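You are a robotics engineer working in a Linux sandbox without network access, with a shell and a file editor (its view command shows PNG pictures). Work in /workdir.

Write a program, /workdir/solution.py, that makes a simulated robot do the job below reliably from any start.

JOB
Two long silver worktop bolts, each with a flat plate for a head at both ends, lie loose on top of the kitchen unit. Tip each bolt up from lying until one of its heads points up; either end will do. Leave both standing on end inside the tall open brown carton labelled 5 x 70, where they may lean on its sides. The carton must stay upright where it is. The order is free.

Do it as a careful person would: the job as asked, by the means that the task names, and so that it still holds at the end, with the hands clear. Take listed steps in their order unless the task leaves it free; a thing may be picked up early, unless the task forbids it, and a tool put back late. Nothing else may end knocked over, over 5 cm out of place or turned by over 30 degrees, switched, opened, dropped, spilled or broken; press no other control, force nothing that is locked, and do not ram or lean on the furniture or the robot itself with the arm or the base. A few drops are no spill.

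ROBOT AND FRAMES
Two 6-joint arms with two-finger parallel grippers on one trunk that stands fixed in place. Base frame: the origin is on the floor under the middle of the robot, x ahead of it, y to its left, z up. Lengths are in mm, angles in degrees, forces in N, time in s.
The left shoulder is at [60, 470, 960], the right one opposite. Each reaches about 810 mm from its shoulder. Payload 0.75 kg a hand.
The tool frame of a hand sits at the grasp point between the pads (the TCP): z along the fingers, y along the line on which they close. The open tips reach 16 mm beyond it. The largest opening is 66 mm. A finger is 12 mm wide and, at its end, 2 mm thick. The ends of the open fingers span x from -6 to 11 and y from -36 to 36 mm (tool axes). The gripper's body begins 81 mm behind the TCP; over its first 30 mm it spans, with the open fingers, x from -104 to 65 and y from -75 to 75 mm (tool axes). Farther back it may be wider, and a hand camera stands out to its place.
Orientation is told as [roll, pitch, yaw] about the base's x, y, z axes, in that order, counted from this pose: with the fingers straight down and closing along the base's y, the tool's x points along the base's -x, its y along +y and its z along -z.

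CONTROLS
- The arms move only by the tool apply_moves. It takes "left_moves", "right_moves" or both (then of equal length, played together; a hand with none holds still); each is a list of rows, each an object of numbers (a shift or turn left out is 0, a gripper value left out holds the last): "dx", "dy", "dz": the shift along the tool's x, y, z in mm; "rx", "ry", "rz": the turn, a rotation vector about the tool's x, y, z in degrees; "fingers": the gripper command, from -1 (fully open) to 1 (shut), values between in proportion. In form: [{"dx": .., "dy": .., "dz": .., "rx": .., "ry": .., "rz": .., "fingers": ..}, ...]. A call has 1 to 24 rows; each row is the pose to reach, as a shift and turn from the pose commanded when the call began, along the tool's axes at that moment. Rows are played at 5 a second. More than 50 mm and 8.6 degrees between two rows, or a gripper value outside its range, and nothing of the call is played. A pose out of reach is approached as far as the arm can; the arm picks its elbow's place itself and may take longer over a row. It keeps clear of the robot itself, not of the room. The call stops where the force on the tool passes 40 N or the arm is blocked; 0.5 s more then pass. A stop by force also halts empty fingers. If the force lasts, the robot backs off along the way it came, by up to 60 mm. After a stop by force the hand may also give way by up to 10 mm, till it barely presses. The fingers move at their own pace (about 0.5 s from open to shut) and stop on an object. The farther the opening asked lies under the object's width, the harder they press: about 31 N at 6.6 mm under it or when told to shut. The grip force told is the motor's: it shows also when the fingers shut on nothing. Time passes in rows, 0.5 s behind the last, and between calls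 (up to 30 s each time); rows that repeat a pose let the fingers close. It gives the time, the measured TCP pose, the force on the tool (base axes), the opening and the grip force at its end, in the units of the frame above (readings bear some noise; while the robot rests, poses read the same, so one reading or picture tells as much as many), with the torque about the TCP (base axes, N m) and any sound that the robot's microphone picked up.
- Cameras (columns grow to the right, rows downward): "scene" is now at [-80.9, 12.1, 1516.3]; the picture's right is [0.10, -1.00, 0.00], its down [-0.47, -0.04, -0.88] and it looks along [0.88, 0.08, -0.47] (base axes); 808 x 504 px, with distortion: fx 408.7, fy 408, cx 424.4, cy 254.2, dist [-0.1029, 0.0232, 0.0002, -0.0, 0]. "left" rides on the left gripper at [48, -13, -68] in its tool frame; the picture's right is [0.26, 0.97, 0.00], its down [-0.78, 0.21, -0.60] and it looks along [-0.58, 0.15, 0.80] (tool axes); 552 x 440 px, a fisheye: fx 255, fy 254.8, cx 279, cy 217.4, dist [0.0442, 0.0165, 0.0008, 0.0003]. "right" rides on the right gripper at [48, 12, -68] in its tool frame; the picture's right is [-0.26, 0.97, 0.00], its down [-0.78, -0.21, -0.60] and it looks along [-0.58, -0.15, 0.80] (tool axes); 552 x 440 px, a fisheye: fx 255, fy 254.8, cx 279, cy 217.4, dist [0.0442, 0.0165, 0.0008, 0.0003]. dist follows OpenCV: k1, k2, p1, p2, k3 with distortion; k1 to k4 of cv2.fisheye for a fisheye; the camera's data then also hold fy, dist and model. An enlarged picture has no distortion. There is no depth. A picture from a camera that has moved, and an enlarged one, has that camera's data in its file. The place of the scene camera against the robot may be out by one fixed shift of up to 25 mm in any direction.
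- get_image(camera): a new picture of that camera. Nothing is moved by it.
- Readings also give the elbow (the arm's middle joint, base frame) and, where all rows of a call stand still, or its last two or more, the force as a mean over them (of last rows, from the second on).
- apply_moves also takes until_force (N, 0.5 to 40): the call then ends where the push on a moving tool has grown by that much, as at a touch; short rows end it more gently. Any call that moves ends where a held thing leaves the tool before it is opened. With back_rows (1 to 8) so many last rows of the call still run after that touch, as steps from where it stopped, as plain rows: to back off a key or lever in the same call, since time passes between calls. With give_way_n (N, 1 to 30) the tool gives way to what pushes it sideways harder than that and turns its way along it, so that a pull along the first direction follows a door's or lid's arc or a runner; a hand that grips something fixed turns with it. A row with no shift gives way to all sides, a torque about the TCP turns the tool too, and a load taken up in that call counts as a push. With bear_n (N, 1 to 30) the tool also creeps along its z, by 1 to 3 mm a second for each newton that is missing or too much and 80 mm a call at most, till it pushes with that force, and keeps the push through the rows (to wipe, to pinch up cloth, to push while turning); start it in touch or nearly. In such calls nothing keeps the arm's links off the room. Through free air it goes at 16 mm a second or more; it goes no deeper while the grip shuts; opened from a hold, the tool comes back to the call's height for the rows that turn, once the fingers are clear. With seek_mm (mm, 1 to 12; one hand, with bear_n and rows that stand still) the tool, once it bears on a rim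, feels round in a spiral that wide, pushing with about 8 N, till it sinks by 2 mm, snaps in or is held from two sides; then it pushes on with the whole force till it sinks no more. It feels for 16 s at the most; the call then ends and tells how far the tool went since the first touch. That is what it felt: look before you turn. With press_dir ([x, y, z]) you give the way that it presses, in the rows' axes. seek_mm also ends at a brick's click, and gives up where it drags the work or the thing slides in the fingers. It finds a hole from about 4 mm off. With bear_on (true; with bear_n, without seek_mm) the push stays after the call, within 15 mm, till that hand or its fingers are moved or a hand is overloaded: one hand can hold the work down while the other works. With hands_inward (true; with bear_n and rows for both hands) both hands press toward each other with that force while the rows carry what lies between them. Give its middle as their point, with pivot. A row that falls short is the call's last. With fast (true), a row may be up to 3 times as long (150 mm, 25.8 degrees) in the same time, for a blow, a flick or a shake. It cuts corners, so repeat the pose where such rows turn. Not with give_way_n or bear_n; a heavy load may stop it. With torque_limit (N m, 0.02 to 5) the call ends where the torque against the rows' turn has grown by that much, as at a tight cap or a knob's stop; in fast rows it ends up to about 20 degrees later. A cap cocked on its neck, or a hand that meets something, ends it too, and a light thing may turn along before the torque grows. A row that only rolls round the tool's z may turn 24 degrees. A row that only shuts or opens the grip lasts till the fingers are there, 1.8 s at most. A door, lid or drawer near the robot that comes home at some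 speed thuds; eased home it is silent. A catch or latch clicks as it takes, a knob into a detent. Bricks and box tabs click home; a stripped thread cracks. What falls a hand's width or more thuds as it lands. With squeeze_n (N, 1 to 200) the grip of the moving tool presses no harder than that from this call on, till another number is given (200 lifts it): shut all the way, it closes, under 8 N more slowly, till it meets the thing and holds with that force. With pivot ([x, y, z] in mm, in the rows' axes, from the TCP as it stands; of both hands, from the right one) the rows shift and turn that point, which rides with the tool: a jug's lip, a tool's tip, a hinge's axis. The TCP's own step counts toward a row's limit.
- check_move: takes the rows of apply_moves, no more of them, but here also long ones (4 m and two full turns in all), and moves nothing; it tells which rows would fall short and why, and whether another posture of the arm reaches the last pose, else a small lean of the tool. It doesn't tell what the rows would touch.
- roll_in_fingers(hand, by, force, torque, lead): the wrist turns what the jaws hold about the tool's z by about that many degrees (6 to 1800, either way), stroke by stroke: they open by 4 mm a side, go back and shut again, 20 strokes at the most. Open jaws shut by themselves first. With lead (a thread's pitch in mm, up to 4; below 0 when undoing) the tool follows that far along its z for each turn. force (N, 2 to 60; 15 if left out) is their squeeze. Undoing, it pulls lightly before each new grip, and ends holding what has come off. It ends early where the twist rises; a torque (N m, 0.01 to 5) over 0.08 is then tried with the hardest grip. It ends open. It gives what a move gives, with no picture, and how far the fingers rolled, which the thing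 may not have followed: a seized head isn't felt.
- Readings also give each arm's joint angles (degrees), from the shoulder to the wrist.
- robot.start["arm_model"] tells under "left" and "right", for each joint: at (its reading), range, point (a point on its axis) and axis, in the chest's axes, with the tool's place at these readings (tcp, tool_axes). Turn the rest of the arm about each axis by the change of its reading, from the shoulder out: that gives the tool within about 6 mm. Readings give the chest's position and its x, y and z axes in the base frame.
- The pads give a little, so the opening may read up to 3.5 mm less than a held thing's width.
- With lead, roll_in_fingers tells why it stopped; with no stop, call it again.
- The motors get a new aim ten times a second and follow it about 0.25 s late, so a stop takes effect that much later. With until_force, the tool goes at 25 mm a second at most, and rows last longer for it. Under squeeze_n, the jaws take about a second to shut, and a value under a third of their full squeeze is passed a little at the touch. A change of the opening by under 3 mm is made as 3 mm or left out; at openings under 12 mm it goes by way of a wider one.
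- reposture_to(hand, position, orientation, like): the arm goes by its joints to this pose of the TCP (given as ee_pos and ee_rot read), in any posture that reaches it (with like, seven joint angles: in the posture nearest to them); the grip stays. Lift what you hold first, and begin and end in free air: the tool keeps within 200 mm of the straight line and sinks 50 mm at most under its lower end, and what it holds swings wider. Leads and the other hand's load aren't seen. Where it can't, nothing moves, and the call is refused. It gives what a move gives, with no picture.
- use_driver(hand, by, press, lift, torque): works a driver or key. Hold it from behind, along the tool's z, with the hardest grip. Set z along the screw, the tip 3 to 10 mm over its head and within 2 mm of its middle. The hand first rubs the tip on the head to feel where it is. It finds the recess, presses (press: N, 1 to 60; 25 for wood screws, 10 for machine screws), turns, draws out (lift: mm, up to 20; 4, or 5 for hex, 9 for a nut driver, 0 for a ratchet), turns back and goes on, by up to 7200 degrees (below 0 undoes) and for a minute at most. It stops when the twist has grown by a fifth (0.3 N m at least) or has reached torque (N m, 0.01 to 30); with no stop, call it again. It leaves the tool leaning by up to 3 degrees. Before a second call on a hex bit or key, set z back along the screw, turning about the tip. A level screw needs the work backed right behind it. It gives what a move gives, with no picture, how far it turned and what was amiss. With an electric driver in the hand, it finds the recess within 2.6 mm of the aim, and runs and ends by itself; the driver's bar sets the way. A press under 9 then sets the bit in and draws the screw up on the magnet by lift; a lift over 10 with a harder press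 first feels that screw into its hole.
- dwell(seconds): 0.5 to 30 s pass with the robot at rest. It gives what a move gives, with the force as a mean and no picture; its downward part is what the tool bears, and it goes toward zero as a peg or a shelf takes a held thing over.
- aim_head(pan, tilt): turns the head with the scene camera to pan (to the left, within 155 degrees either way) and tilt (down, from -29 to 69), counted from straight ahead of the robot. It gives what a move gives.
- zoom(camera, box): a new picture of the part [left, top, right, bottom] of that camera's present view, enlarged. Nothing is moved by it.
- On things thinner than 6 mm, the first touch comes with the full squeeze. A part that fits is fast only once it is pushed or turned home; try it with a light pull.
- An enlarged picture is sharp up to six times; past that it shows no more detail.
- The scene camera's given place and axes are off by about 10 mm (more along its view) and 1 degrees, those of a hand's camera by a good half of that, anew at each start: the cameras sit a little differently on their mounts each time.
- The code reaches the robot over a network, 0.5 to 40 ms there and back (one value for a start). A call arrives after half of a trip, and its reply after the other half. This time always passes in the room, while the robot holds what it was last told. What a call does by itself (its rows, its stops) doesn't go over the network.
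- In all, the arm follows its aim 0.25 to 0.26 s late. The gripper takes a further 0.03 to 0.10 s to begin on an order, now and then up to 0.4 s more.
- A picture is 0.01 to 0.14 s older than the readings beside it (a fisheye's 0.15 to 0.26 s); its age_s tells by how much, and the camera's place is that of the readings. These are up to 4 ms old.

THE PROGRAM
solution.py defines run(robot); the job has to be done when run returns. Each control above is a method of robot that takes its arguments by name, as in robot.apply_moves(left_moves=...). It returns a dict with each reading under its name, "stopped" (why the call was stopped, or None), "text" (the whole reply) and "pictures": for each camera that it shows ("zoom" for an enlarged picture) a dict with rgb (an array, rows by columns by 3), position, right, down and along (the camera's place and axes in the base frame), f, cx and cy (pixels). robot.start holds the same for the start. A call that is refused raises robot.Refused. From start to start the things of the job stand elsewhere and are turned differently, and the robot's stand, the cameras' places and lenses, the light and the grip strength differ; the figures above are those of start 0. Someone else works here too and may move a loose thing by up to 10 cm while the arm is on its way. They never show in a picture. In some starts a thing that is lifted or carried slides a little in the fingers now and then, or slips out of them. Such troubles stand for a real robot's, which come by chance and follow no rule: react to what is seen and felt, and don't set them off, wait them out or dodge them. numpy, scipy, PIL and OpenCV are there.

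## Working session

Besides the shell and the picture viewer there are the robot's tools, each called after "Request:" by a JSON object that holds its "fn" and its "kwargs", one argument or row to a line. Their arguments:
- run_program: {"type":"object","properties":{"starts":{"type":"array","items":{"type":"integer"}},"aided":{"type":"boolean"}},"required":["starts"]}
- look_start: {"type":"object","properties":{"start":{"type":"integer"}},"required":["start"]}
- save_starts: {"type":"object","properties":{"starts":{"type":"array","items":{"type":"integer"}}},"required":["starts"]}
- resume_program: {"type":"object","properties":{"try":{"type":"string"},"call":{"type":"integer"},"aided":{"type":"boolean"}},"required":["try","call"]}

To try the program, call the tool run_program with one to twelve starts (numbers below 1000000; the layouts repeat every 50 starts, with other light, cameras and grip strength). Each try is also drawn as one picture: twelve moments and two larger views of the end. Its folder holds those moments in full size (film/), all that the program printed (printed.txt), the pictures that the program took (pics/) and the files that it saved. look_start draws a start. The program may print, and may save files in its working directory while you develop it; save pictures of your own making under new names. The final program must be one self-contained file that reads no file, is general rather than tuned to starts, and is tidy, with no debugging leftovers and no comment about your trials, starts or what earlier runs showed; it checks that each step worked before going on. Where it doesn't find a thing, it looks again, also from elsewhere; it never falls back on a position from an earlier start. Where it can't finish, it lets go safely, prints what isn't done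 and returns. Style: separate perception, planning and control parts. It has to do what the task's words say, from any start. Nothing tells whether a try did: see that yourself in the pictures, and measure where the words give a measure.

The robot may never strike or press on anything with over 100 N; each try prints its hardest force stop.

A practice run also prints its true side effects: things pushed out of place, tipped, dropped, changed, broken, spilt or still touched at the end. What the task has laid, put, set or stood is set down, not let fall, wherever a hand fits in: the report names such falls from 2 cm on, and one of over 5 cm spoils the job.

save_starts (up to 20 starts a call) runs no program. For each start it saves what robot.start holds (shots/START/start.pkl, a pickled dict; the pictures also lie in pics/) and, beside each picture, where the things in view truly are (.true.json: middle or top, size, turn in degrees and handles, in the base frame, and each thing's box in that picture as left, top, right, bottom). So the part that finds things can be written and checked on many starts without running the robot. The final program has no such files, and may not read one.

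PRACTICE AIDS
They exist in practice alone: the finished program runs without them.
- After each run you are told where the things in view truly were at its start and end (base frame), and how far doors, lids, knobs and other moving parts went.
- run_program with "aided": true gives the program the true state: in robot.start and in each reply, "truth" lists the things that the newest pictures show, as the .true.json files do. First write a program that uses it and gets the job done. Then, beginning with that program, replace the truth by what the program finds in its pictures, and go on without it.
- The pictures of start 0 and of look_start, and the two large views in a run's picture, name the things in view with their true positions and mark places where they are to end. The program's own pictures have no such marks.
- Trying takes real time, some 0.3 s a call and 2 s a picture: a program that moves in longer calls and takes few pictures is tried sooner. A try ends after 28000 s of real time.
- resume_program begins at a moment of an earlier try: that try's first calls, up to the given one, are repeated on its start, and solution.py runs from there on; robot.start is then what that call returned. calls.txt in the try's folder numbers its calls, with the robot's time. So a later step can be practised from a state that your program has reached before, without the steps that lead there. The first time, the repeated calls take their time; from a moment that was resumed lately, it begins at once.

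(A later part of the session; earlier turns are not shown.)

```bash
cd /workdir; cat src/a_geometry.py src/b_shapes.py src/c_vision.py
```

```text
"""Stand two worktop bolts on end in an open carton.

Parts: geometry, perception (edge models fitted to pictures), planning (grips, reach and
clearance), control (the soft arms) and the job itself. Lengths are in mm, angles in degrees,
and a pose is a 4 x 4 matrix.
"""
import itertools
from collections import namedtuple

import cv2
import numpy as np
from numpy.lib.stride_tricks import sliding_window_view
from scipy.ndimage import binary_opening, gaussian_filter1d
from scipy.spatial import ConvexHull
from scipy.spatial.transform import Rotation


class Setback(Exception):
    """A step did not work out."""


# ======================================================================================
# Geometry
# ======================================================================================

X, Y, Z = np.eye(3)


def unit(v):
    v = np.asarray(v, float)
    return v / np.maximum(np.linalg.norm(v, axis=-1, keepdims=True), 1e-9)


def grid(*values):
    """Every combination of the given values, one to a row."""
    return np.array(list(itertools.product(*values)), float)


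def rot(vector):
    """The rotation matrix (or matrices) of a rotation vector in degrees."""
    turns = Rotation.from_rotvec(np.reshape(vector, (-1, 3)), degrees=True)
    return turns.as_matrix().reshape(np.shape(vector) + (3,))


def rotvec(matrix):
    return Rotation.from_matrix(matrix).as_rotvec(degrees=True)


def make_pose(position=(0, 0, 0), axes=np.eye(3)):
    position, axes = np.asarray(position, float), np.asarray(axes, float)
    pose = np.zeros(np.broadcast_shapes(position.shape[:-1], axes.shape[:-2]) + (4, 4))
    pose[..., :3, :3], pose[..., :3, 3], pose[..., 3, 3] = axes, position, 1
    return pose


def inv(pose):
    back = np.swapaxes(pose[..., :3, :3], -1, -2)
    return make_pose(-(back @ pose[..., :3, 3:])[..., 0], back)


def carry(pose, points):
    """Points of a pose's own frame, in the frame that the pose is given in."""
    return points @ np.swapaxes(pose[..., :3, :3], -1, -2) + pose[..., None, :3, 3]


def moved(pose, shift=(0, 0, 0), turn=(0, 0, 0)):
    """A pose shifted, and turned about its own origin, along the outer axes."""
    return make_pose(pose[..., :3, 3] + shift, rot(turn) @ pose[..., :3, :3])


def offset(pose, start):
    """The shift and turn (six numbers) that take start to pose."""
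    return np.r_[pose[:3, 3] - start[:3, 3], rotvec(pose[:3, :3] @ start[:3, :3].T)]


def gap(pose, start):
    """The distance and the angle between two poses."""
    step = offset(pose, start)
    return np.linalg.norm(step[:3]), np.linalg.norm(step[3:])


def blend(start, end, share):
    step = share * offset(end, start)
    return moved(start, step[:3], step[3:])


def heading(vector):
    return np.degrees(np.arctan2(vector[1], vector[0]))


def level(angle):
    """The level unit vector (or vectors) with this heading."""
    angle = np.radians(angle)
    return np.stack([np.cos(angle), np.sin(angle), 0 * angle], -1)


def upright(pose):
    return make_pose(pose[:3, 3], rot(heading(pose[:3, 0]) * Z))


def angle_between(a, b):
    return np.degrees(np.arccos(np.clip(unit(a) @ unit(b), -1, 1)))


class Kinematics:
    """Closed-form model of one arm, measured from the robot's own description of it.

    Joints: waist, shoulder, elbow, forearm roll, wrist pitch, wrist roll. The elbow is up and
    the wrist pitch is positive, which is the posture that the arm starts in.
    """

    def __init__(self, start, side):
        model = start["arm_model"][side]
        points = np.array(model["point"])
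        upper = points[3] - points[1]
        self.shoulder = points[1] + start["chest position"]
        self.upper = np.linalg.norm(upper)
        self.fore = np.linalg.norm(points[5] - points[3])
        self.hand = np.linalg.norm(model["tcp"] - points[5])
        self.bend = np.degrees(np.arctan2(upper[0], upper[2])) - model["at"][1]
        self.low, self.high = np.delete(np.array(model["range"], float), 2, 0).T

    def joints(self, poses):
        axes = poses[..., :3, :3]
        wrist = poses[..., :3, 3] - self.hand * axes[..., 2] - self.shoulder
        far = np.linalg.norm(wrist, axis=-1)
        a, b = self.upper, self.fore
        waist = np.arctan2(wrist[..., 1], wrist[..., 0])
        slope = np.arctan2(np.hypot(wrist[..., 0], wrist[..., 1]), wrist[..., 2])
        upper = slope - np.arccos(np.clip((a * a + far * far - b * b) / (2 * a * far), -1, 1))
        fore = slope + np.arccos(np.clip((b * b + far * far - a * a) / (2 * b * far), -1, 1))
        forearm = Rotation.from_euler("ZY", np.stack([waist, fore], -1).reshape(-1, 2))
        m = np.swapaxes(forearm.as_matrix().reshape(axes.shape), -1, -2) @ axes
        q = np.degrees(np.stack([waist, upper, fore - upper,
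                                 np.arctan2(m[..., 1, 2], m[..., 0, 2]),
                                 np.arccos(np.clip(m[..., 2, 2], -1, 1)),
                                 np.arctan2(m[..., 2, 1], -m[..., 2, 0])], -1))
        return q + self.bend * np.array([0, -1, 1, 0, 0, 0])

    def links(self, q):
        """The poses of the forearm (at the wrist) and of the tool at these joint angles."""
        q = np.asarray(q, float)
        waist = rot(q[..., 0:1] * Z)
        forearm = waist @ rot((q[..., 1:2] + q[..., 2:3]) * Y) @ rot(q[..., 3:4] * Z)
        axes = forearm @ rot(q[..., 4:5] * Y) @ rot(q[..., 5:6] * Z)
        elbow = self.shoulder + self.upper * (waist @ rot((q[..., 1:2] + self.bend) * Y))[..., 2]
        wrist = elbow + self.fore * forearm[..., 2]
        return make_pose(wrist, forearm), make_pose(wrist + self.hand * axes[..., 2], axes)

    def pose(self, q):
        return self.links(q)[1]

    def margin(self, q):
        """Degrees left to a joint's end, to a straight wrist or (2 mm each) to full stretch."""
        low = np.maximum(self.low, [-180, -180, -180, -180, 8, -180])
        stretch = (self.upper + self.fore) * (1 - np.cos(np.radians(q[..., 2] - self.bend) / 2))
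        return np.minimum(np.minimum(q - low, self.high - q).min(-1), stretch / 2 - 1)


# ======================================================================================
# The shapes of the things and of the robot
# ======================================================================================

def box_corners(low, high):
    return grid(*zip(low, high))


def box_edges(corners):
    return [(corners[i], corners[i | bit]) for bit in (1, 2, 4) for i in range(8) if not i & bit]


def ring(x, radius, sides):
    """The corners of a regular polygon round the x axis."""
    angle = np.arange(sides) * 2 * np.pi / sides
    return np.c_[np.full(sides, x), radius * np.cos(angle), radius * np.sin(angle)]


def loop(corners):
    return list(zip(corners, np.roll(corners, -1, 0)))


def along_edges(edges, spacing):
    """Evenly spread points on straight edges, and the edges' directions there."""
    points, tangents = [np.zeros((0, 3))], [np.zeros((0, 3))]
    for a, b in edges:
        count = max(1, round(np.linalg.norm(b - a) / spacing))
        points.append(a + np.outer((np.arange(count) + 0.5) / count, b - a))
        tangents.append(np.tile(unit(b - a), (count, 1)))
    return np.vstack(points), np.vstack(tangents)


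class Shape:
    """A thing made of convex solids, with the edges that it shows in a picture.

    Rods are round parts on the x axis, (from, to, radius); their outline depends on the eye.
    """

    def __init__(self, solids, edges=(), rods=(), spacing=4.0):
        self.solids, self.rods, self.spacing = solids, rods, spacing
        self.corners = np.vstack(solids)
        self.length = np.ptp(self.corners, axis=0).max()
        self.planes = [np.unique(ConvexHull(s).equations.round(6), axis=0) for s in solids]
        self.points, self.tangents = along_edges(edges, spacing)
        cores = along_edges([(a * X, b * X) for a, b, _ in rods], spacing)[0]
        self.wire = np.unique(np.vstack([self.points, cores]).round(1), axis=0)

    def distance(self, points):
        """About how far points (own frame) lie outside the solids."""
        flat = points.reshape(-1, 3).T.astype(np.float32)
        each = [(planes[:, :3] @ flat + planes[:, 3:]).max(0)
                for planes in map(np.float32, self.planes)]
        return np.min(each, 0).reshape(points.shape[:-1])

    def hides(self, points, eye, grow=-0.15):
        """Which points (own frame) the solids, grown by so much, hide from the eye."""
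        hidden = np.zeros(points.shape[:-1], bool)
        for planes in self.planes:
            outside = points @ planes[:, :3].T + planes[:, 3] - grow
            rate = (eye - points) @ planes[:, :3].T
            share = -outside / np.where(np.abs(rate) < 1e-9, 1e-9, rate)
            enter = np.where(rate <= -1e-9, share, 0).max(-1)
            leave = np.where(rate > -1e-9, share, 1).min(-1)
            hidden |= np.maximum(enter, 0) < leave
        return hidden

    def outline(self, eye):
        """The edge points that the eye (own frame) sees, and the edges' directions."""
        aside = unit(np.cross(X, eye))
        sides = [(a * X + s * r * aside, b * X + s * r * aside)
                 for a, b, r in self.rods for s in (-1, 1)]
        points, tangents = along_edges(sides, 2 * self.spacing)
        points, tangents = np.vstack([self.points, points]), np.vstack([self.tangents, tangents])
        seen = ~self.hides(points, eye)
        return points[seen], tangents[seen]


# The bolt's frame: x along the rod toward the nut, y along the plates' long sides.
BOLTS = 2
BOLT_HALF = 75.0
ROD_RADIUS = 3.0
PLATE_X = {1: 55.0, -1: -62.0}
PLATE_HALF = np.array([1.5, 14.7, 7.6])
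NUT_END, NUT_RADIUS = 69.0, 5.77
LEDGE_HEIGHT = 22.0     # of a standing bolt's lower plate, at the most
STUB = 64.5             # from here on, at both ends, the rod is free for the fingers

# The carton's frame: z up from the middle of its foot, the label toward -y, the flap at +y.
CARTON_HALF = np.array([40.0, 30.0])
CARTON_HEIGHT = 140.0
CARD = 1.5
FLAP_TOP = np.array([38.0, 205.0])
LABEL = (-32.0, 32.0, 78.5, 134.2)


def stub_middle(end):
    return end * (STUB + BOLT_HALF) / 2 * X


def bolt_shape():
    plates = [box_corners(x * X - PLATE_HALF, x * X + PLATE_HALF) for x in PLATE_X.values()]
    nut = [ring(x, NUT_RADIUS, 6) for x in (PLATE_X[1] + PLATE_HALF[0], NUT_END)]
    ends = [ring(x, ROD_RADIUS, 8) for x in (-BOLT_HALF, BOLT_HALF)]
    rims = box_edges(plates[0]) + box_edges(plates[1])
    short = [(a, b) for a, b in rims if a[0] != b[0]]     # counted thrice: they fix the width
    edges = rims + 2 * short + list(zip(*nut)) + loop(nut[1]) + loop(ends[0]) + loop(ends[1])
    return Shape(plates + [np.vstack(nut), np.vstack(ends)], edges,
                 [(-BOLT_HALF, BOLT_HALF, ROD_RADIUS)], 3.0)


def ledges_shape():
    """A bolt with its plates drawn out toward -x, so that an overlap tells how far to go aside."""
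    blocks = [box_corners((x - 20) * X - PLATE_HALF, x * X + PLATE_HALF) for x in PLATE_X.values()]
    return Shape(blocks + BOLT.solids[-1:], box_edges(blocks[0]) + box_edges(blocks[1]), BOLT.rods)


def plate_shape():
    corners = box_corners(-PLATE_HALF, PLATE_HALF)
    return Shape([corners], box_edges(corners), spacing=1.5)


def mouth_shape():
    """The carton's rim, in a frame of its own at the middle of the mouth."""
    rims = [np.array([[-w, -d, 0], [w, -d, 0], [w, d, 0], [-w, d, 0]])
            for w, d in (CARTON_HALF, CARTON_HALF - CARD)]
    return Shape([np.vstack([rims[0], rims[0] - 0.1 * Z])], loop(rims[0]) + loop(rims[1]))


def flap_shape():
    (w, d), h, t = CARTON_HALF, CARTON_HEIGHT, CARD
    corners = np.array([[x, y - back, z] for x in (-w, w) for back in (t, 0)
                        for y, z in ((d + t, h), FLAP_TOP)])
    return Shape([corners], box_edges(corners), spacing=7.0)


def carton_shape():
    (w, d), h, t = CARTON_HALF, CARTON_HEIGHT, CARD
    flap = flap_shape().corners
    walls = [box_corners(low, high) for low, high in (
        ([-w, -d, 0], [w, t - d, h]), ([-w, d - t, 0], [w, d, h]), ([-w, -d, 0], [t - w, d, h]),
        ([w - t, -d, 0], [w, d, h]), ([-w, -d, 0], [w, d, t]))]
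    left, right, low, high = LABEL
    label = np.array([[left, -d, low], [right, -d, low], [right, -d, high], [left, -d, high]])
    mouth = np.array([[t - w, t - d, h], [w - t, t - d, h], [w - t, d - t, h], [t - w, d - t, h]])
    outside = box_edges(box_corners([-w, -d, 0], [w, d, h]))
    edges = ([(a, b) for a, b in outside if min(a @ (Y + Z), b @ (Y + Z)) < d + h] + loop(mouth)
             + loop(label) + [(a, b) for a, b in box_edges(flap) if max(a[2], b[2]) > h])
    return Shape(walls + [flap], edges, spacing=7.0)


# Cross sections of a finger in the tool frame: z, then the span in x and outward from the pad.
FINGER = ((16, -2, 8, 0, 1.75), (-20, -14.3, 15, 3.3, 17.8), (-39, -22, 26, 5, 26),
          (-52, -29, 30, 6, 27), (-75, -22, 22, 6, 27))


def finger_corners(opening, sections=FINGER):
    return [np.array([[x, side * (opening / 2 + y), z] for z, x0, x1, y0, y1 in sections
                      for x in (x0, x1) for y in (y0, y1)], float) for side in (-1, 1)]


def fingertips_shape(opening):
    """The straight ends of both fingers, which the hand's own camera sees."""
    tips = finger_corners(opening, FINGER[:2])
    edges = [(a, b) for tip in tips for a, b in box_edges(tip) if max(a[2], b[2]) > 0]
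    return Shape(tips, edges, spacing=2.0)


def hand_shape(opening):
    """The gripper in its tool frame: fingers, rail, camera, the mount opposite, and wrist."""
    parts = [box_corners(low, high) for low, high in (
        ([-20, -75, -112], [32, 75, -75]), ([30, -26, -95], [65, 26, -68]),
        ([-104, -25, -145], [-45, 25, -81]), ([-45, -32, -225], [30, 32, -112]))]
    solids = finger_corners(opening) + parts
    return Shape(solids, [edge for part in parts for edge in box_edges(part)], spacing=30.0)


def forearm_shape():
    """The forearm, with z along it from the elbow and y along the wrist's pitch axis."""
    parts = [box_corners([-28, -42, -105], [28, 42, 20]),
             box_corners([-22, -22, -300], [22, 22, -105])]
    return Shape(parts, [edge for part in parts for edge in box_edges(part)], spacing=30.0)


FULL_OPENING = 66.0
GRIP_OPENING = 22.0     # passes over a stub and meets the face of its plate
BOLT, PLATE = bolt_shape(), plate_shape()
LEDGES = ledges_shape()
CARTON, MOUTH, FLAP = carton_shape(), mouth_shape(), flap_shape()
HAND, OPEN_HAND, FOREARM = hand_shape(GRIP_OPENING), hand_shape(FULL_OPENING), forearm_shape()


# ======================================================================================
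# Perception: fitting shapes to the edges in pictures
# ======================================================================================

EDGE_CONTRAST = 1.0     # the step in Lab units per pixel that counts as half an edge
EDGE_BINS = 12          # edge directions that are told apart
CHROMA = 2.0            # weight of colour against brightness
CHANCE = 0.3            # the share of an outline that meets edges by mere chance
MODEL_ERROR = 0.3       # mm by which a rounded edge may miss the model's
SOFT = 2.5              # changes wider than so many pixels are shading, not edges


class View:
    """A picture, its camera, and the things in it that may hide others."""

    def __init__(self, picture):
        axes = np.column_stack([picture[name] for name in ("right", "down", "along")])
        self.pose = make_pose(picture["position"], Rotation.from_matrix(axes).as_matrix())
        self.focal = np.array([picture["f"], picture.get("fy", picture["f"])])
        self.centre = np.array([picture["cx"], picture["cy"]])
        self.lens = np.array(picture.get("dist", np.zeros(5)), float)
        self.fisheye = picture.get("model") == "fisheye"
        self.rgb = np.asarray(picture["rgb"])
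        self.size = np.array(self.rgb.shape[1::-1])
        lab = cv2.cvtColor(self.rgb.astype(np.float32) / 255, cv2.COLOR_RGB2Lab)
        self.lab = cv2.GaussianBlur(lab * np.float32([1, CHROMA, CHROMA]), (0, 0), 0.7)
        self.blockers = []
        self.veiled = np.zeros(self.rgb.shape[:2], np.uint8)
        self.maps = {}

    @property
    def eye(self):
        return self.pose[:3, 3]

    def project(self, points):
        local = (points - self.eye) @ self.pose[:3, :3]
        k = self.lens
        if self.fisheye:
            aside = np.maximum(np.linalg.norm(local[..., :2], axis=-1, keepdims=True), 1e-9)
            a = np.arctan2(aside, local[..., 2:])
            flat = local[..., :2] / aside * a * np.polyval(np.r_[k[3::-1], 1], a * a)
        else:
            flat = local[..., :2] / np.maximum(local[..., 2:], 1e-3)
            r2 = np.minimum((flat ** 2).sum(-1, keepdims=True), 4.0)
            flat = flat * (1 + r2 * (k[0] + r2 * (k[1] + r2 * k[4])))
        return flat * self.focal + self.centre

    def inside(self, pixels, border=3):
        return ((pixels > border) & (pixels < self.size - 1 - border)).all(-1)

    def scale(self, point):
        """Pixels per millimetre at this point."""
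        sight = point - self.eye
        return self.focal[0] / (np.linalg.norm(sight) if self.fisheye else sight @ self.pose[:3, 2])

    def from_above(self, centre, reach, scale):
        """A square of the level plane through centre, redrawn as if looked straight down on."""
        steps = np.arange(-reach, reach, 1 / scale)
        spots = self.project(centre - steps[:, None, None] * X - steps[:, None] * Y)
        rgb = cv2.remap(self.rgb, spots.astype(np.float32), None, cv2.INTER_CUBIC,
                        borderMode=cv2.BORDER_REPLICATE)
        sight = centre - self.eye
        view = View(dict(rgb=rgb, position=self.eye, right=-Y, down=-X, along=-Z,
                         f=-scale * sight[2], cx=scale * (reach + sight[1]),
                         cy=scale * (reach + sight[0])))
        view.blockers = list(self.blockers)
        view.veiled[~self.inside(spots)] = 1
        return view

    def reframe(self, pose):
        """Move the camera and what blocks it to a frame in which the old one has this pose."""
        self.pose = pose @ self.pose
        self.blockers = [(shape, pose @ place, grow) for shape, place, grow in self.blockers]

    def veil(self, shape, pose):
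        """From now on ignore the part of the picture that this thing accounts for."""
        for solid in shape.solids:
            corners = cv2.convexHull(self.project(carry(pose, solid)).round().astype(np.int32))
            cv2.fillConvexPoly(self.veiled, corners, 1)
            cv2.polylines(self.veiled, [corners], True, 1, round(2 * self.scale(pose[:3, 3])))
        self.maps = {}

    def shows(self, points):
        """Which points are in the picture, and neither hidden nor veiled."""
        pixels = self.project(points)
        columns, rows = np.clip(pixels, 0, self.size - 1).astype(int).T
        return self.inside(pixels) & self.unblocked(points) & (self.veiled[rows, columns] == 0)

    def unblocked(self, points):
        free = np.ones(points.shape[:-1], bool)
        for shape, pose, grow in self.blockers:
            back = inv(pose)
            free &= ~shape.hides(carry(back, points), carry(back, self.eye[None])[0], grow)
        return free

    def outline(self, shape, pose):
        """A thing's edge points (world), their pixels and the edges' normals in the picture."""
        points, tangents = shape.outline(carry(inv(pose), self.eye[None])[0])
        points, tangents = carry(pose, points), tangents @ pose[:3, :3].T
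        pixels = self.project(points)
        along = unit(self.project(points + 0.5 * tangents) - pixels)
        return points, pixels, along[:, ::-1] * [-1, 1]

    def colours(self, pixels):
        flat = pixels.reshape(len(pixels), -1, 2).astype(np.float32)
        found = cv2.remap(self.lab, flat, None, cv2.INTER_LINEAR, borderMode=cv2.BORDER_REPLICATE)
        return found.reshape(pixels.shape[:-1] + (3,))

    def nearest_edges(self, pixels, normals, reach):
        """For each point: how far along its normal an edge of the picture lies, and how clear."""
        span = int(np.ceil(2.5 * reach)) + 6
        steps = np.arange(-span, span + 1.0)
        sideways = np.arange(-4, 5, 2.0)[:, None] * (normals[:, None, ::-1] * [-1, 1])
        spots = (pixels[:, None] + steps[:, None] * normals[:, None])[:, :, None]
        profile = self.colours(spots + sideways[:, None]).mean(2)
        slope = (profile[:, 2:] - profile[:, :-2]) / 2
        sharp = slope - gaussian_filter1d(slope, SOFT, axis=1, mode="nearest")
        slope = np.maximum((sharp * unit(slope)).sum(-1), 0)
        before, peak, after = slope[:, :-2], slope[:, 1:-1], slope[:, 2:]
        place = steps[2:-2] + (after - before) / np.maximum(4 * peak - 2 * (before + after), 1e-6)
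        clarity = np.where((peak >= before) & (peak > after),
                           peak ** 2 / (peak ** 2 + EDGE_CONTRAST ** 2), 0)
        merit = clarity * np.exp(-0.5 * (place / reach) ** 2)
        best = np.arange(len(pixels)), merit.argmax(1)
        return np.where(merit[best] > 0, place[best], 0), merit[best]

    def edge_maps(self, shrink):
        """One shrunk map for each direction, high near the edges that run that way."""
        if shrink not in self.maps:
            detail = self.lab - cv2.GaussianBlur(self.lab, (0, 0), SOFT)
            dx, dy = (cv2.Sobel(detail, -1, *order) / 8 for order in ((1, 0), (0, 1)))
            xx, xy, yy = (cv2.GaussianBlur((a * b).sum(-1), (0, 0), 0.8)
                          for a, b in ((dx, dx), (dx, dy), (dy, dy)))
            usual = np.minimum(cv2.blur(xx + yy, (25, 25)), 30)
            maps = []
            for angle in np.arange(EDGE_BINS) * 2 * np.pi / EDGE_BINS:
                agree = np.maximum((xx - yy) * np.cos(angle) + 2 * xy * np.sin(angle), 0)
                agree *= (agree / (xx + yy + 1e-6)) ** 3 * (1 - self.veiled)
                agree /= xx + yy + EDGE_CONTRAST ** 2 + 0.3 * usual
                agree = cv2.dilate(agree.astype(np.float32), np.ones((shrink | 1,) * 2))
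                agree = cv2.GaussianBlur(agree, (0, 0), 0.7 * shrink)[::shrink, ::shrink]
                maps.append(agree - 0.7 * cv2.blur(agree, (15, 15)))
            self.maps[shrink] = np.array(maps)
        return self.maps[shrink]


def sweep(view, shape, poses, reach, grain, plane=None, keep=6, pivot=np.zeros(3)):
    """Slide each trial pose's outline over the picture, by up to reach, in steps of grain.

    Returns the best unlike poses, best first. They are shifted across the line of sight, or
    within the plane with the given normal, by as much as puts the pivot (a point of the thing)
    where it was found.
    """
    found = []
    for pose in poses:
        origin = carry(pose, pivot[None])[0]
        points, pixels, normals = view.outline(shape, pose)
        scale = view.scale(origin)
        use = view.inside(pixels, -reach * scale / 2)
        if reach < shape.length:
            use &= view.unblocked(points)
        if use.sum() < 20:
            continue
        shrink = max(1, round(grain * scale))
        span = int(reach * scale / shrink) + 1
        cells = np.round(pixels[use] / shrink).astype(int)
        corner = cells.min(0) - span
        maps = view.edge_maps(shrink)
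        top = max(0, -corner.min(), *(cells.max(0) + span + 1 - maps.shape[:0:-1]))
        maps = np.pad(maps, ((0, 0), (top, top), (top, top))) if top else maps
        windows = sliding_window_view(maps, (2 * span + 1,) * 2, (1, 2))
        bins = np.round(np.arctan2(normals[use, 1], normals[use, 0]) * EDGE_BINS / np.pi)
        cells += top - span
        score = windows[bins.astype(int) % EDGE_BINS, cells[:, 1], cells[:, 0]].sum(0)
        score /= np.sqrt(use.sum())
        sight = unit(origin - view.eye)
        normal = sight if plane is None else plane
        ways = np.linalg.svd(normal[None])[2][1:]
        to_ways = np.linalg.inv(view.project(origin + ways) - view.project(origin))
        for _ in range(2):
            row, column = np.unravel_index(score.argmax(), score.shape)
            shift = (np.array([column, row]) - span) * shrink @ to_ways @ ways
            found.append((score[row, column], moved(pose, shift)))
            score[max(0, row - 3):row + 4, max(0, column - 3):column + 4] = -1
    best = []
    for score, pose in sorted(found, key=lambda item: -item[0]):
        if all(np.greater(gap(pose, other), (4 * grain, 8)).any() for other in best):
            best.append(pose)
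            if len(best) == keep:
                break
    return best


class Fit:
    """A thing's pose, drawn onto the edges in one or more views, and how well they bear it out.

    Start is the first guess. The prior is the expected pose; spread tells how far the pivot (a
    point of the thing) may have shifted from there along each axis, and the thing turned.
    """

    def __init__(self, shape, views, start, spread, prior=None, pivot=(0, 0, 0),
                 reaches=(5, 4, 3, 2, 1.5, 1, 1)):
        self.shape, self.views, self.pose = shape, views, start
        pivot = make_pose(pivot)
        prior = (start if prior is None else prior) @ pivot
        stiffness = np.diag(1 / np.square(np.asarray(spread, float)))
        for reach in reaches:
            here = self.pose @ pivot
            slopes, errors, merits = self.match(here[:3, 3], reach)
            weighted = slopes.T * merits / (2 * reach) ** 2
            step = np.linalg.solve(weighted @ slopes + stiffness,
                                   weighted @ errors + stiffness @ offset(prior, here))
            self.pose = moved(here, step[:3], step[3:]) @ inv(pivot)
        merits = self.match(prior[:3, 3], 1.0)[2]
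        strain = offset(prior, self.pose @ pivot)
        self.count = len(merits)
        self.score = merits.sum() / (self.count + 10)
        self.support = (merits - CHANCE).sum() - strain @ stiffness @ strain / 2

    def match(self, centre, reach):
        """For each edge point: how it moves with the pose, how far off its edge is, how clear."""
        slopes, errors, merits = [np.zeros((0, 6))], [[]], [[]]
        for view in self.views:
            points, pixels, normals = view.outline(self.shape, self.pose)
            use = view.shows(points)
            if not use.any():
                continue
            points, pixels, normals = points[use], pixels[use], normals[use]
            coarse = np.clip(MODEL_ERROR * view.scale(centre), 1, 2.5)
            pull = ((view.project(points + 0.1 * np.eye(3)[:, None]) - pixels) * normals).sum(-1)
            pull = pull.T / 0.1 / coarse
            slopes.append(np.c_[pull, np.radians(np.cross(points - centre, pull))])
            error, merit = view.nearest_edges(pixels, normals, reach * coarse)
            errors.append(error / coarse)
            merits.append(merit)
        return np.vstack(slopes), np.concatenate(errors), np.concatenate(merits)
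```

```bash
cd /workdir; cat src/d_finders.py
```

```text
# ======================================================================================
# Perception: finding the carton and the bolts in a view
# ======================================================================================

SURE = 0.45             # the share of a thing's outline that must show for it to count as seen
LIKELY = 0.4            # the share that will do for a bolt that is looked at again and again
CLEAR = 0.62            # and the share that rules out a look-alike of the carton
LYING_SUPPORT = 42      # edge points beyond chance that make a lying bolt
STANDING_SUPPORT = 24   # and that make a bolt in the carton
SPARE_SILVER = 230      # square mm: more than a bolt's foot shows, so another bolt's head


def best_fit(shape, views, starts, spread, prior=None, pivot=(0, 0, 0)):
    """The best of several fits, or None."""
    fits = [Fit(shape, views, start, spread, prior, pivot) for start in starts]
    return max(fits, key=lambda fit: fit.support, default=None)


def guess_cartons(view):
    """Places at worktop height, within the arms' reach, whose outline is like the carton's."""
    seeds = [make_pose([x, y, 930], rot(yaw * Z)) for x in (300, 440, 580)
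             for y in range(-450, 451, 150) for yaw in range(0, 360, 15)]
    fits = [Fit(CARTON, [view], pose, [40, 40, 40, 1, 1, 10], reaches=(3, 2, 1.5, 1, 1))
            for pose in sweep(view, CARTON, seeds, 85, 3.5, Z, 16)]
    return [fit.pose for fit in sorted(fits, key=lambda fit: -fit.support)]


def fit_carton(view, place):
    """The upright carton near this place, however it is turned."""
    sight = unit(place + 70 * Z - view.eye)
    seeds = [make_pose(place + depth * sight, rot(yaw * Z))
             for yaw in range(0, 360, 6) for depth in (-90, -45, 0, 45)]
    return best_fit(CARTON, [view], sweep(view, CARTON, seeds, 90, 1.8, None, 16),
                    [40, 40, 40, 1, 1, 10])


def refit(shape, views, pose, shift, turn, pivot=np.zeros(3)):
    """A thing that is within about this shift and turn of a pose. The last view is searched."""
    view, spot = views[-1], make_pose(carry(pose, pivot[None])[0])
    sight = unit(spot[:3, 3] - view.eye)
    turns = grid(*[(0, -0.7, 0.7)] * 3) * turn
    if turn > 5:
        turns = np.vstack([turns, turns[1:] / 2])
    depths = np.arange(-(shift // 10), shift // 10 + 1) * 10 * shift / max(shift, 10)
    seeds = [moved(spot, depth * sight, vector) @ inv(spot) @ pose
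             for vector in turns for depth in depths]
    grain = max(0.5, 1.6 / view.scale(spot[:3, 3]))
    starts = sweep(view, shape, seeds, shift + 4, grain, None, 8, pivot)
    return best_fit(shape, views, starts + [pose], [shift / 2] * 3 + [turn / 2] * 3, pose, pivot)


def camera_fix(view, carton):
    """What puts a view's camera where it sees the carton at its known pose; None if it doesn't."""
    fit = refit(CARTON, [view], carton, 12, 2.5, 100 * Z)
    if fit.score < CLEAR:
        fit = refit(CARTON, [view], carton, 35, 2.5, 100 * Z)
        fit = refit(CARTON, [view], fit.pose, 12, 2.5, 100 * Z)
    note("register", fit, [view], CARTON) #DBG
    return carton @ inv(fit.pose) if fit.score > 0.55 and fit.count > 50 else None


def fit_carton_from_above(views, pose):
    """The carton from close above, where its flat rim is easier to find than the whole of it."""
    rise = CARTON_HEIGHT * Z
    seeds = [pose @ make_pose(rise + depth * Z, rot(yaw * Z))
             for depth in range(-30, 31, 5) for yaw in range(-8, 9, 2)]
    fits = [refit(CARTON, views, mouth @ make_pose(-rise), 5, 6, rise)
            for mouth in sweep(views[-1], MOUTH, seeds, 45, 1.0, pose[:3, 2], 4)]
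    return max(fits, key=lambda fit: fit.support, default=None)


def end_for_end(pose):
    """The pose of a bolt turned round, with its plates in the same two places."""
    return pose @ make_pose(sum(PLATE_X.values()) * X, rot(180 * Z))


def refit_lying_bolt(view, pose):
    """A bolt that lies within a few millimetres of this pose, either way round.

    It may dip a little, as when one of its plates hangs over an edge.
    """
    starts = [pose, end_for_end(pose)]
    turns = grid((-4, 0, 4), (-2, 0, 2)) @ [unit(np.cross(Z, pose[:3, 0])), Z]
    for seed in starts[:2]:
        starts += sweep(view, BOLT, moved(seed, turn=turns), 6, 0.6, Z, 3)
    return best_fit(BOLT, [view], starts, [8, 8, 2, 3, 3, 4])


def fit_lying_bolts(view, centre, reach):
    """Fits of bolts that lie within reach of centre on the level plane through it, best first."""
    fits = []
    for roll, height in ((0, PLATE_HALF[2]), (90, PLATE_HALF[1])):
        middle = centre + height * Z
        seeds = [make_pose(middle, rot(yaw * Z) @ rot(roll * X)) for yaw in range(0, 180, 3)]
        above = view.from_above(middle, reach + BOLT_HALF + 15, 1.3)
        for pose in sweep(above, BOLT, seeds, reach, 1.5, Z, 6):
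            fits.append(best_fit(BOLT, [view], [pose, end_for_end(pose)], [10, 10, 3, 2, 2, 4]))
    return sorted(fits, key=lambda fit: -fit.support)


def tints(view, points):
    """How light, and how yellow for that, the picture is at each of these points."""
    light, _, yellow = view.colours(view.project(points)).T
    return np.array([light, yellow / (light + 16)])


def usual_tint(view, points):
    """The middle tint of those of the points that the picture shows."""
    points = points[view.shows(points)]
    return np.median(tints(view, points), 1) if len(points) > 3 else np.full(2, np.nan)


def wall_tint(view, carton):
    return usual_tint(view, carry(carton, MOUTH.points * 0.93 + (CARTON_HEIGHT - 6) * Z))


def spare_silver(view, carton):
    """Points, a millimetre apart, where the carton's mouth shows silver that is not veiled."""
    across = [np.arange(2 - half, half - 1) for half in CARTON_HALF]
    points = carry(carton, grid(*across, [CARTON_HEIGHT]))
    light, yellow = tints(view, points) / wall_tint(view, carton)[:, None]
    silver = view.shows(points) & (light > 1.1) & (yellow < 0.75)
    return points[binary_opening(silver.reshape(len(across[0]), -1), np.ones((3, 3))).ravel()]


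def fit_upper_plates(view, carton):
    """Fits of silver plates at about the height of the carton's rim, best first."""
    tilts = [0 * Z] + [16 * level(side) for side in range(0, 360, 45)]
    seeds = [carton @ make_pose(height * Z, rot(tilt) @ rot(spin * Z) @ rot(-90 * Y))
             for height in (127, 138) for tilt in tilts for spin in range(0, 180, 7)]
    fits = [Fit(PLATE, [view], pose, [3, 3, 5, 8, 8, 4])
            for pose in sweep(view, PLATE, seeds, CARTON_HALF[0], 0.8, Z, 40)]
    face = grid([PLATE_HALF[0]], (-12, -9, -6, 6, 9, 12), (-5, 0, 5))
    wall, best = wall_tint(view, carton), []
    for fit in sorted(fits, key=lambda fit: -fit.support):
        light, yellow = usual_tint(view, carry(fit.pose, face))
        if (light > 1.1 * wall[0] and yellow < 0.9 * wall[1]
                and sum(gap(fit.pose, other.pose)[0] < 12 for other in best) < 2):
            best.append(fit)
    return best


def stands_in(carton, bolt):
    """Whether a bolt is within the carton's walls, with its foot down by the floor."""
    corners = carry(inv(carton) @ bolt, BOLT.corners)
    within = (np.abs(corners[:, :2]) < CARTON_HALF + 7).all()
    return within and -11 < corners[:, 2].min() < LEDGE_HEIGHT + 10


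def fit_standing_bolt(view, carton):
    """The best fit of a bolt on end in the carton, or None. Its upper plate is found first."""
    feet = carry(carton, grid(range(-30, 31, 5), range(-20, 21, 5), [0]))
    fits = []
    for plate in fit_upper_plates(view, carton)[:5]:
        top, ups = plate.pose[:3, 3], unit(plate.pose[:3, 3] - feet)
        thirds = unit(np.cross(ups, plate.pose[:3, 1]))
        tops = make_pose(top, np.stack([ups, np.cross(thirds, ups), thirds], -1))
        for end, turn in ((1, 0), (-1, 180)):
            pivot = PLATE_X[end] * X
            seeds = tops @ make_pose(axes=rot(turn * Z)) @ make_pose(-pivot)
            fits += [Fit(BOLT, [view], pose, [2, 2, 3, 3, 3, 3], None, pivot)
                     for pose in sweep(view, BOLT, seeds, 1, 0.8, Z, 4, pivot)]
    return max((fit for fit in fits if stands_in(carton, fit.pose)),
               key=lambda fit: fit.support, default=None)


def standing_bolts(view, carton, most):
    """The poses of up to so many bolts in the carton, from a view into it.

    A bolt that leans under another shows too few edges. Its head is then told by its colour.
    """
    found = []
    while len(found) < most:
        fit = fit_standing_bolt(view, carton)
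        note("standing", fit, [view], BOLT) #DBG
        if fit: print("    support", round(fit.support), "foot", round(lowest(BOLT, fit.pose) - carton[2, 3], 1)) #DBG
        if not fit or fit.support < STANDING_SUPPORT:
            silver = spare_silver(view, carton)
            print("    support by silver", len(silver)) #DBG
            if found and len(silver) > SPARE_SILVER:
                found.append(make_pose(silver.mean(0) - PLATE_X[1] * Z, found[0][:3, :3]))
            break
        view.veil(BOLT, fit.pose)
        sight, foot = fit.pose[:3, 3] - view.eye, carry(fit.pose, BOLT.corners)[:, 2].min()
        found.append(moved(fit.pose, sight / sight[2] * (carton[2, 3] + CARD - foot)))
        truth_check(carton, found[-1]) #DBG
    return found


def fit_camera_mount(view):
    """Where a hand's camera truly sits in the tool frame, from its view of the open fingers.

    One fingertip alone fits anywhere along its line of sight, so both lines are searched.
    """
    tips, spread = fingertips_shape(FULL_OPENING), [5, 5, 5, 0.5, 0.5, 0.5]
    seeds = [make_pose(depth * view.pose[:3, 2]) for depth in range(-18, 19, 3)]
    pose = best_fit(tips, [view], sweep(view, tips, seeds, 16, 0.5), spread, np.eye(4)).pose
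    sights = [unit(carry(pose, tip)[:4].mean(0) - view.eye) for tip in tips.solids]
    starts = [moved(pose, depth * sight) for sight in sights for depth in range(-12, 13, 2)]
    fit = best_fit(tips, [view], starts, spread, np.eye(4))
    print("mount", round(fit.score, 2), fit.pose[:3, 3]) #DBG
    return inv(fit.pose) @ view.pose


def fit_held_bolt(views, held, end):
    """A bolt between the fingers (tool frame), which square it up; it may have slid or swung."""
    stub = stub_middle(end)
    pinch = make_pose(carry(held, stub[None])[0] * [1, 0, 1])
    rod = unit(held[:3, 0] * [1, 0, 1])
    axes = rot(np.degrees(np.cross(held[:3, 0], rod))) @ held[:3, :3]
    sight = unit(pinch[:3, 3] - views[-1].eye)

    def seed(swing=0, roll=0, depth=0):
        turned = make_pose(axes=axes @ rot(roll * X))
        return moved(pinch, depth * sight, swing * Y) @ turned @ make_pose(-stub)

    def fit(swings, rolls, turns):
        seeds = itertools.starmap(seed, itertools.product(swings, rolls, (-3, 0, 3)))
        starts = [seed()] + sweep(views[-1], BOLT, seeds, 8, 0.5, None, 8, stub)
        return best_fit(BOLT, views, starts, [3, 0.7, 2.5, *turns], seed(), stub)

    firm = fit([0], range(-10, 11, 5), (5, 0.3, 2))
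    loose = fit(range(-90, 41, 5), range(-45, 46, 9), (25, 20, 12))
    return loose if loose.support > firm.support + 20 and loose.score > 0.58 else firm
```

```bash
cd /workdir; cat src/d_sight.py
```

```text
# ======================================================================================
# Perception: working the cameras
# ======================================================================================

HEAD_TILT = 36.0
HEAD_RADIUS = 119.0     # the head's camera sits so far off its axis, so panning shifts it
STANDPOINTS = (0, -40, 40)      # pans, counted from the carton

Doubt = namedtuple("Doubt", "shift turns least_views", defaults=(0,))     # about a held bolt


class Cameras:
    """Takes pictures and finds things in them.

    All places are told as the scene camera sees them with the head turned to the carton.
    """

    def __init__(self, robot, arms):
        self.robot, self.arms = robot, arms
        self.pan, self.anchored = 0.0, False
        self.turned, self.wide = None, {}
        self.lenses, self.mounts = {}, {}
        for arm in arms:
            lens = View(robot.start["pictures"][arm.side])
            lens.pose = self.mounts[arm] = inv(arm.reading) @ lens.pose
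            lens.pose = fit_camera_mount(lens)
            lens.blockers = [(Shape(finger_corners(FULL_OPENING)), np.eye(4), 1.0)]
            self.lenses[arm] = lens

    def zoom(self, camera, wide, points, border):
        """An enlarged view round some points, which the wide view tells where to find."""
        pixels, pad = wide.project(points), border * wide.scale(points.mean(0))
        box = np.r_[np.clip(pixels.min(0) - pad, 0, wide.size - 40),
                    np.clip(pixels.max(0) + pad, 40, wide.size)]
        return View(self.robot.zoom(camera=camera, box=[int(v) for v in box])["pictures"]["zoom"])

    def scene(self, aside=0.0, points=None, border=25.0):
        """The scene camera's view, whole or round some points, with the head turned aside."""
        pan = self.pan + aside
        reply = (self.robot.dwell(seconds=0.5) if pan == self.turned
                 else self.robot.aim_head(pan=pan, tilt=HEAD_TILT))
        self.turned = pan
        for arm in self.arms:
            arm.note(reply)
        if points is None or pan not in self.wide:
            self.wide[pan] = View(self.robot.get_image(camera="scene")["pictures"]["scene"])
        view = self.wide[pan]
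        if points is not None:
            view = self.zoom("scene", view, points, border)
        view.blockers = [(shape, pose, 1.0) for arm in self.arms for shape, pose in arm.body()]
        return view

    @property
    def head_eyes(self):
        """Where the scene camera is at each of its standpoints."""
        swings = level(self.pan + np.array(STANDPOINTS)) - level(self.pan)
        return self.wide[self.pan].eye + HEAD_RADIUS * swings

    def hand(self, arm, points=None, border=0.0, others=()):
        """A hand camera's whole view, or the part round some points, all in the tool frame."""
        lens = self.lenses[arm]
        if points is None:
            view = View(self.robot.get_image(camera=arm.side)["pictures"][arm.side])
            arm.reading = view.pose @ inv(self.mounts[arm])
        else:
            view = self.zoom(arm.side, lens, points, border)
        view.reframe(lens.pose @ inv(arm.reading @ self.mounts[arm]))
        view.blockers = [(Shape(finger_corners(arm.opening)), np.eye(4), 1.0)]
        view.blockers += [(shape, inv(arm.pose) @ pose, 2.0) for shape, pose in others]
        return view

    def carton_near(self, pose, aside=0.0):
        """The carton's pose, if it stands near this one, however turned; else None."""
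        for border in (70, 25):
            view = self.scene(aside, carry(pose, CARTON.corners), border)
            fit = fit_carton(view, pose[:3, 3])
            fit = fit and refit(CARTON, [view], fit.pose, 12, 3)
            note("carton", fit, [view], CARTON) #DBG
            if not fit or fit.score < SURE:
                return None
            pose = fit.pose
        return upright(pose) if fit.score > CLEAR else None

    def carton_still_at(self, pose):
        """The carton's pose, if it is within a little of this one; else None."""
        view = self.scene(0, carry(pose, CARTON.corners), 40)
        fit = refit(CARTON, [view], pose, 20, 4)
        note("carton again", fit, [view], CARTON, pose) #DBG
        return upright(fit.pose) if fit.score > CLEAR and fit.count > 80 else None

    def find_carton(self):
        """Look for the carton all over, from several standpoints."""
        for aside in STANDPOINTS:
            for guess in guess_cartons(self.scene(aside))[:3]:
                if not self.anchored:
                    self.pan = round(heading(guess[:3, 3] - self.wide[self.turned].eye))
                pose = self.carton_near(guess)
                if pose is not None:
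                    self.anchored = True
                    return pose
        raise Setback("the carton is not to be seen")

    def unit_top(self, carton, points, border, aside=0.0, fix=np.eye(4)):
        """The scene camera's view round some points on the unit, its camera put right by fix."""
        view = self.scene(aside, carry(inv(fix), points), border)
        view.pose = fix @ view.pose
        view.blockers.append((CARTON, carton, 2.0))
        return view

    def lying_bolt_at(self, pose, carton, aside=0.0, fix=np.eye(4)):
        """The pose of a lying bolt, if a close look shows it at about this one; else None."""
        view = self.unit_top(carton, carry(pose, BOLT.corners), 25, aside, fix)
        fit = refit_lying_bolt(view, pose)
        note("lying", fit, [view], BOLT) #DBG
        if fit.support < LYING_SUPPORT:
            return None
        roll = 90 * round(np.degrees(np.arctan2(fit.pose[2, 1], fit.pose[2, 2])) / 90)
        return make_pose(fit.pose[:3, 3], rot(heading(fit.pose[:3, 0]) * Z) @ rot(roll * X))

    def bolt_has_gone(self, pose, carton):
        """Whether the place of a lying bolt is in sight, and the bolt no longer there."""
        view = self.unit_top(carton, carry(pose, BOLT.corners), 25)
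        fit = refit_lying_bolt(view, pose)
        note("still lying", fit, [view], BOLT) #DBG
        return fit.count > 80 and fit.score < SURE

    def find_lying_bolts(self, carton, known, wanted):
        """Look where bolts were known to lie; for those still wanted, search the unit's top."""
        found = [self.lying_bolt_at(pose, carton) for pose in known]
        found = [pose for pose in found if pose is not None]
        for aside in STANDPOINTS:
            if len(found) >= wanted:
                break
            fix = np.eye(4)
            if aside:
                fix = camera_fix(self.scene(aside, carry(carton, CARTON.corners)), carton)
            for along in () if fix is None else (200, -200, 0, 440, -440):
                if len(found) < wanted:
                    found += self.search(carton[:3, 3] + along * Y, found, carton, aside, fix)
        return found

    def search(self, centre, found, carton, aside, fix):
        """A list of the one bolt, or none, that lies round centre and has not been found yet."""
        patch = centre + box_corners([-150, -200, 0], [150, 200, 0])
        view = self.unit_top(carton, patch, 10, aside, fix)
        looked = list(found)
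        for fit in fit_lying_bolts(view, centre, 140)[:4]:
            if fit.score > CHANCE + 0.05 and all(gap(fit.pose, pose)[0] > 18 for pose in looked):
                looked.append(fit.pose)
                pose = self.lying_bolt_at(fit.pose, carton, aside, fix)
                if pose is not None and all(gap(pose, other)[0] > 12 for other in found):
                    return [pose]
        return []

    def bolt_before_hand(self, arm, bolt, end, shift, turn, others=()):
        """Put the arm's pose right by where its camera sees a bolt that it is about to take."""
        views = [self.hand(arm, others=others)]
        expected = inv(arm.pose) @ bolt
        span = np.outer([end, -end if shift > 10 else -0.1 * end], BOLT_HALF * X)
        views.append(self.hand(arm, carry(expected, span), 18 + shift, others))
        fit = refit(BOLT, views, expected, shift, turn, PLATE_X[end] * X)
        if shift > 10:
            fit = refit(BOLT, views, fit.pose, 20, 5, PLATE_X[end] * X)
        note("before hand", fit, views, BOLT, expected) #DBG
        if fit.score < LIKELY:
            raise Setback("the bolt is not where it was")
        arm.correct(bolt @ inv(fit.pose))

    def bolt_in_hand(self, arm, held, end, others=()):
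        """The pose of the held bolt in the tool frame."""
        near_half = carry(held, np.outer([end, 0], BOLT_HALF * X))
        views = [self.hand(arm, others=others), self.hand(arm, near_half, 22, others)]
        fit = fit_held_bolt(views, held, end)
        note("in hand", fit, views, BOLT, held) #DBG
        if fit.score < SURE:
            raise Setback("the bolt is not to be seen in the hand")
        return fit.pose

    def carton_before_hand(self, arm, carton, others):
        """Put the arm's pose right by where its camera sees the carton, from the side."""
        views = [self.hand(arm, others=others)]
        expected = inv(arm.pose) @ carton
        views.append(self.hand(arm, carry(expected, CARTON.corners), 60, others))
        fit = refit(CARTON, views, expected, 59, 5, 100 * Z)
        fit = refit(CARTON, views, fit.pose, 12, 5, 100 * Z)
        note("carton before hand", fit, views, CARTON, expected) #DBG
        if fit.score < SURE:
            raise Setback("the carton is not to be seen from the other hand")
        arm.correct(carton @ inv(fit.pose))

    def bolt_over_carton(self, arm, held, end, carton, doubt, watcher=None):
        """The pose of a held bolt against the carton, or None if it doesn't show well enough.

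        It is seen from the head's standpoints and by the watching hand, if there is one.
        """
        shift, turns, least_views = doubt
        bolt = arm.pose @ held
        points = np.vstack([carry(bolt, BOLT.corners), carry(carton, CARTON.corners)])
        looks = [self.scene(aside, points, 18 + shift) for aside in STANDPOINTS[::-1]]
        if watcher:
            before_hand = carry(inv(watcher.pose), points)
            looks.append(self.hand(watcher, before_hand, 12 + shift, arm.body()))
            looks[-1].reframe(watcher.pose)
        views = []
        for view in looks:
            fix = camera_fix(view, carton)
            if fix is not None:
                view.pose = fix @ view.pose
                view.blockers.append((CARTON, carton, 1.0))
                views.append(view)
        if not views:
            raise Setback("the carton is not to be seen where it was")
        shown = {view: view.shows(view.outline(BOLT, bolt)[0]).sum() for view in views}
        print("   shown", [int(n) for n in shown.values()]) #DBG
        if sum(count > 40 for count in shown.values()) < least_views:
            return None
        views.sort(key=shown.get)
        fit = max((refit(BOLT, views, bolt, shift, turn, PLATE_X[end] * X) for turn in turns),
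                  key=lambda fit: fit.support)
        note("stereo", fit, views, BOLT, bolt) #DBG
        return fit.pose if fit.score > SURE and fit.count > 60 else None

    def bolts_in_carton(self, arm, carton, most):
        """The poses of the bolts that stand in the carton, as a hand's camera sees from above."""
        views = [self.hand(arm)]
        fit = fit_carton_from_above(views, inv(arm.pose) @ carton)
        note("peek", fit, views, CARTON, inv(arm.pose) @ carton) #DBG
        if not fit or fit.score < SURE:
            raise Setback("the carton is not to be seen from above")
        mouth = box_corners([*-CARTON_HALF, CARTON_HEIGHT], [*CARTON_HALF, BOLT_HALF * 2])
        views.append(self.hand(arm, carry(fit.pose, mouth), 4))
        fit = Fit(CARTON, views, fit.pose, [2, 2, 2, 1, 1, 1], pivot=CARTON_HEIGHT * Z)
        arm.correct(carton @ inv(fit.pose))
        views[-1].reframe(arm.pose)
        view = views[-1].from_above(carton[:3, 3] + 135 * Z, 55, 4.5)
        view.blockers.append((CARTON, carton, 0.5))
        return standing_bolts(view, carton, most)
```

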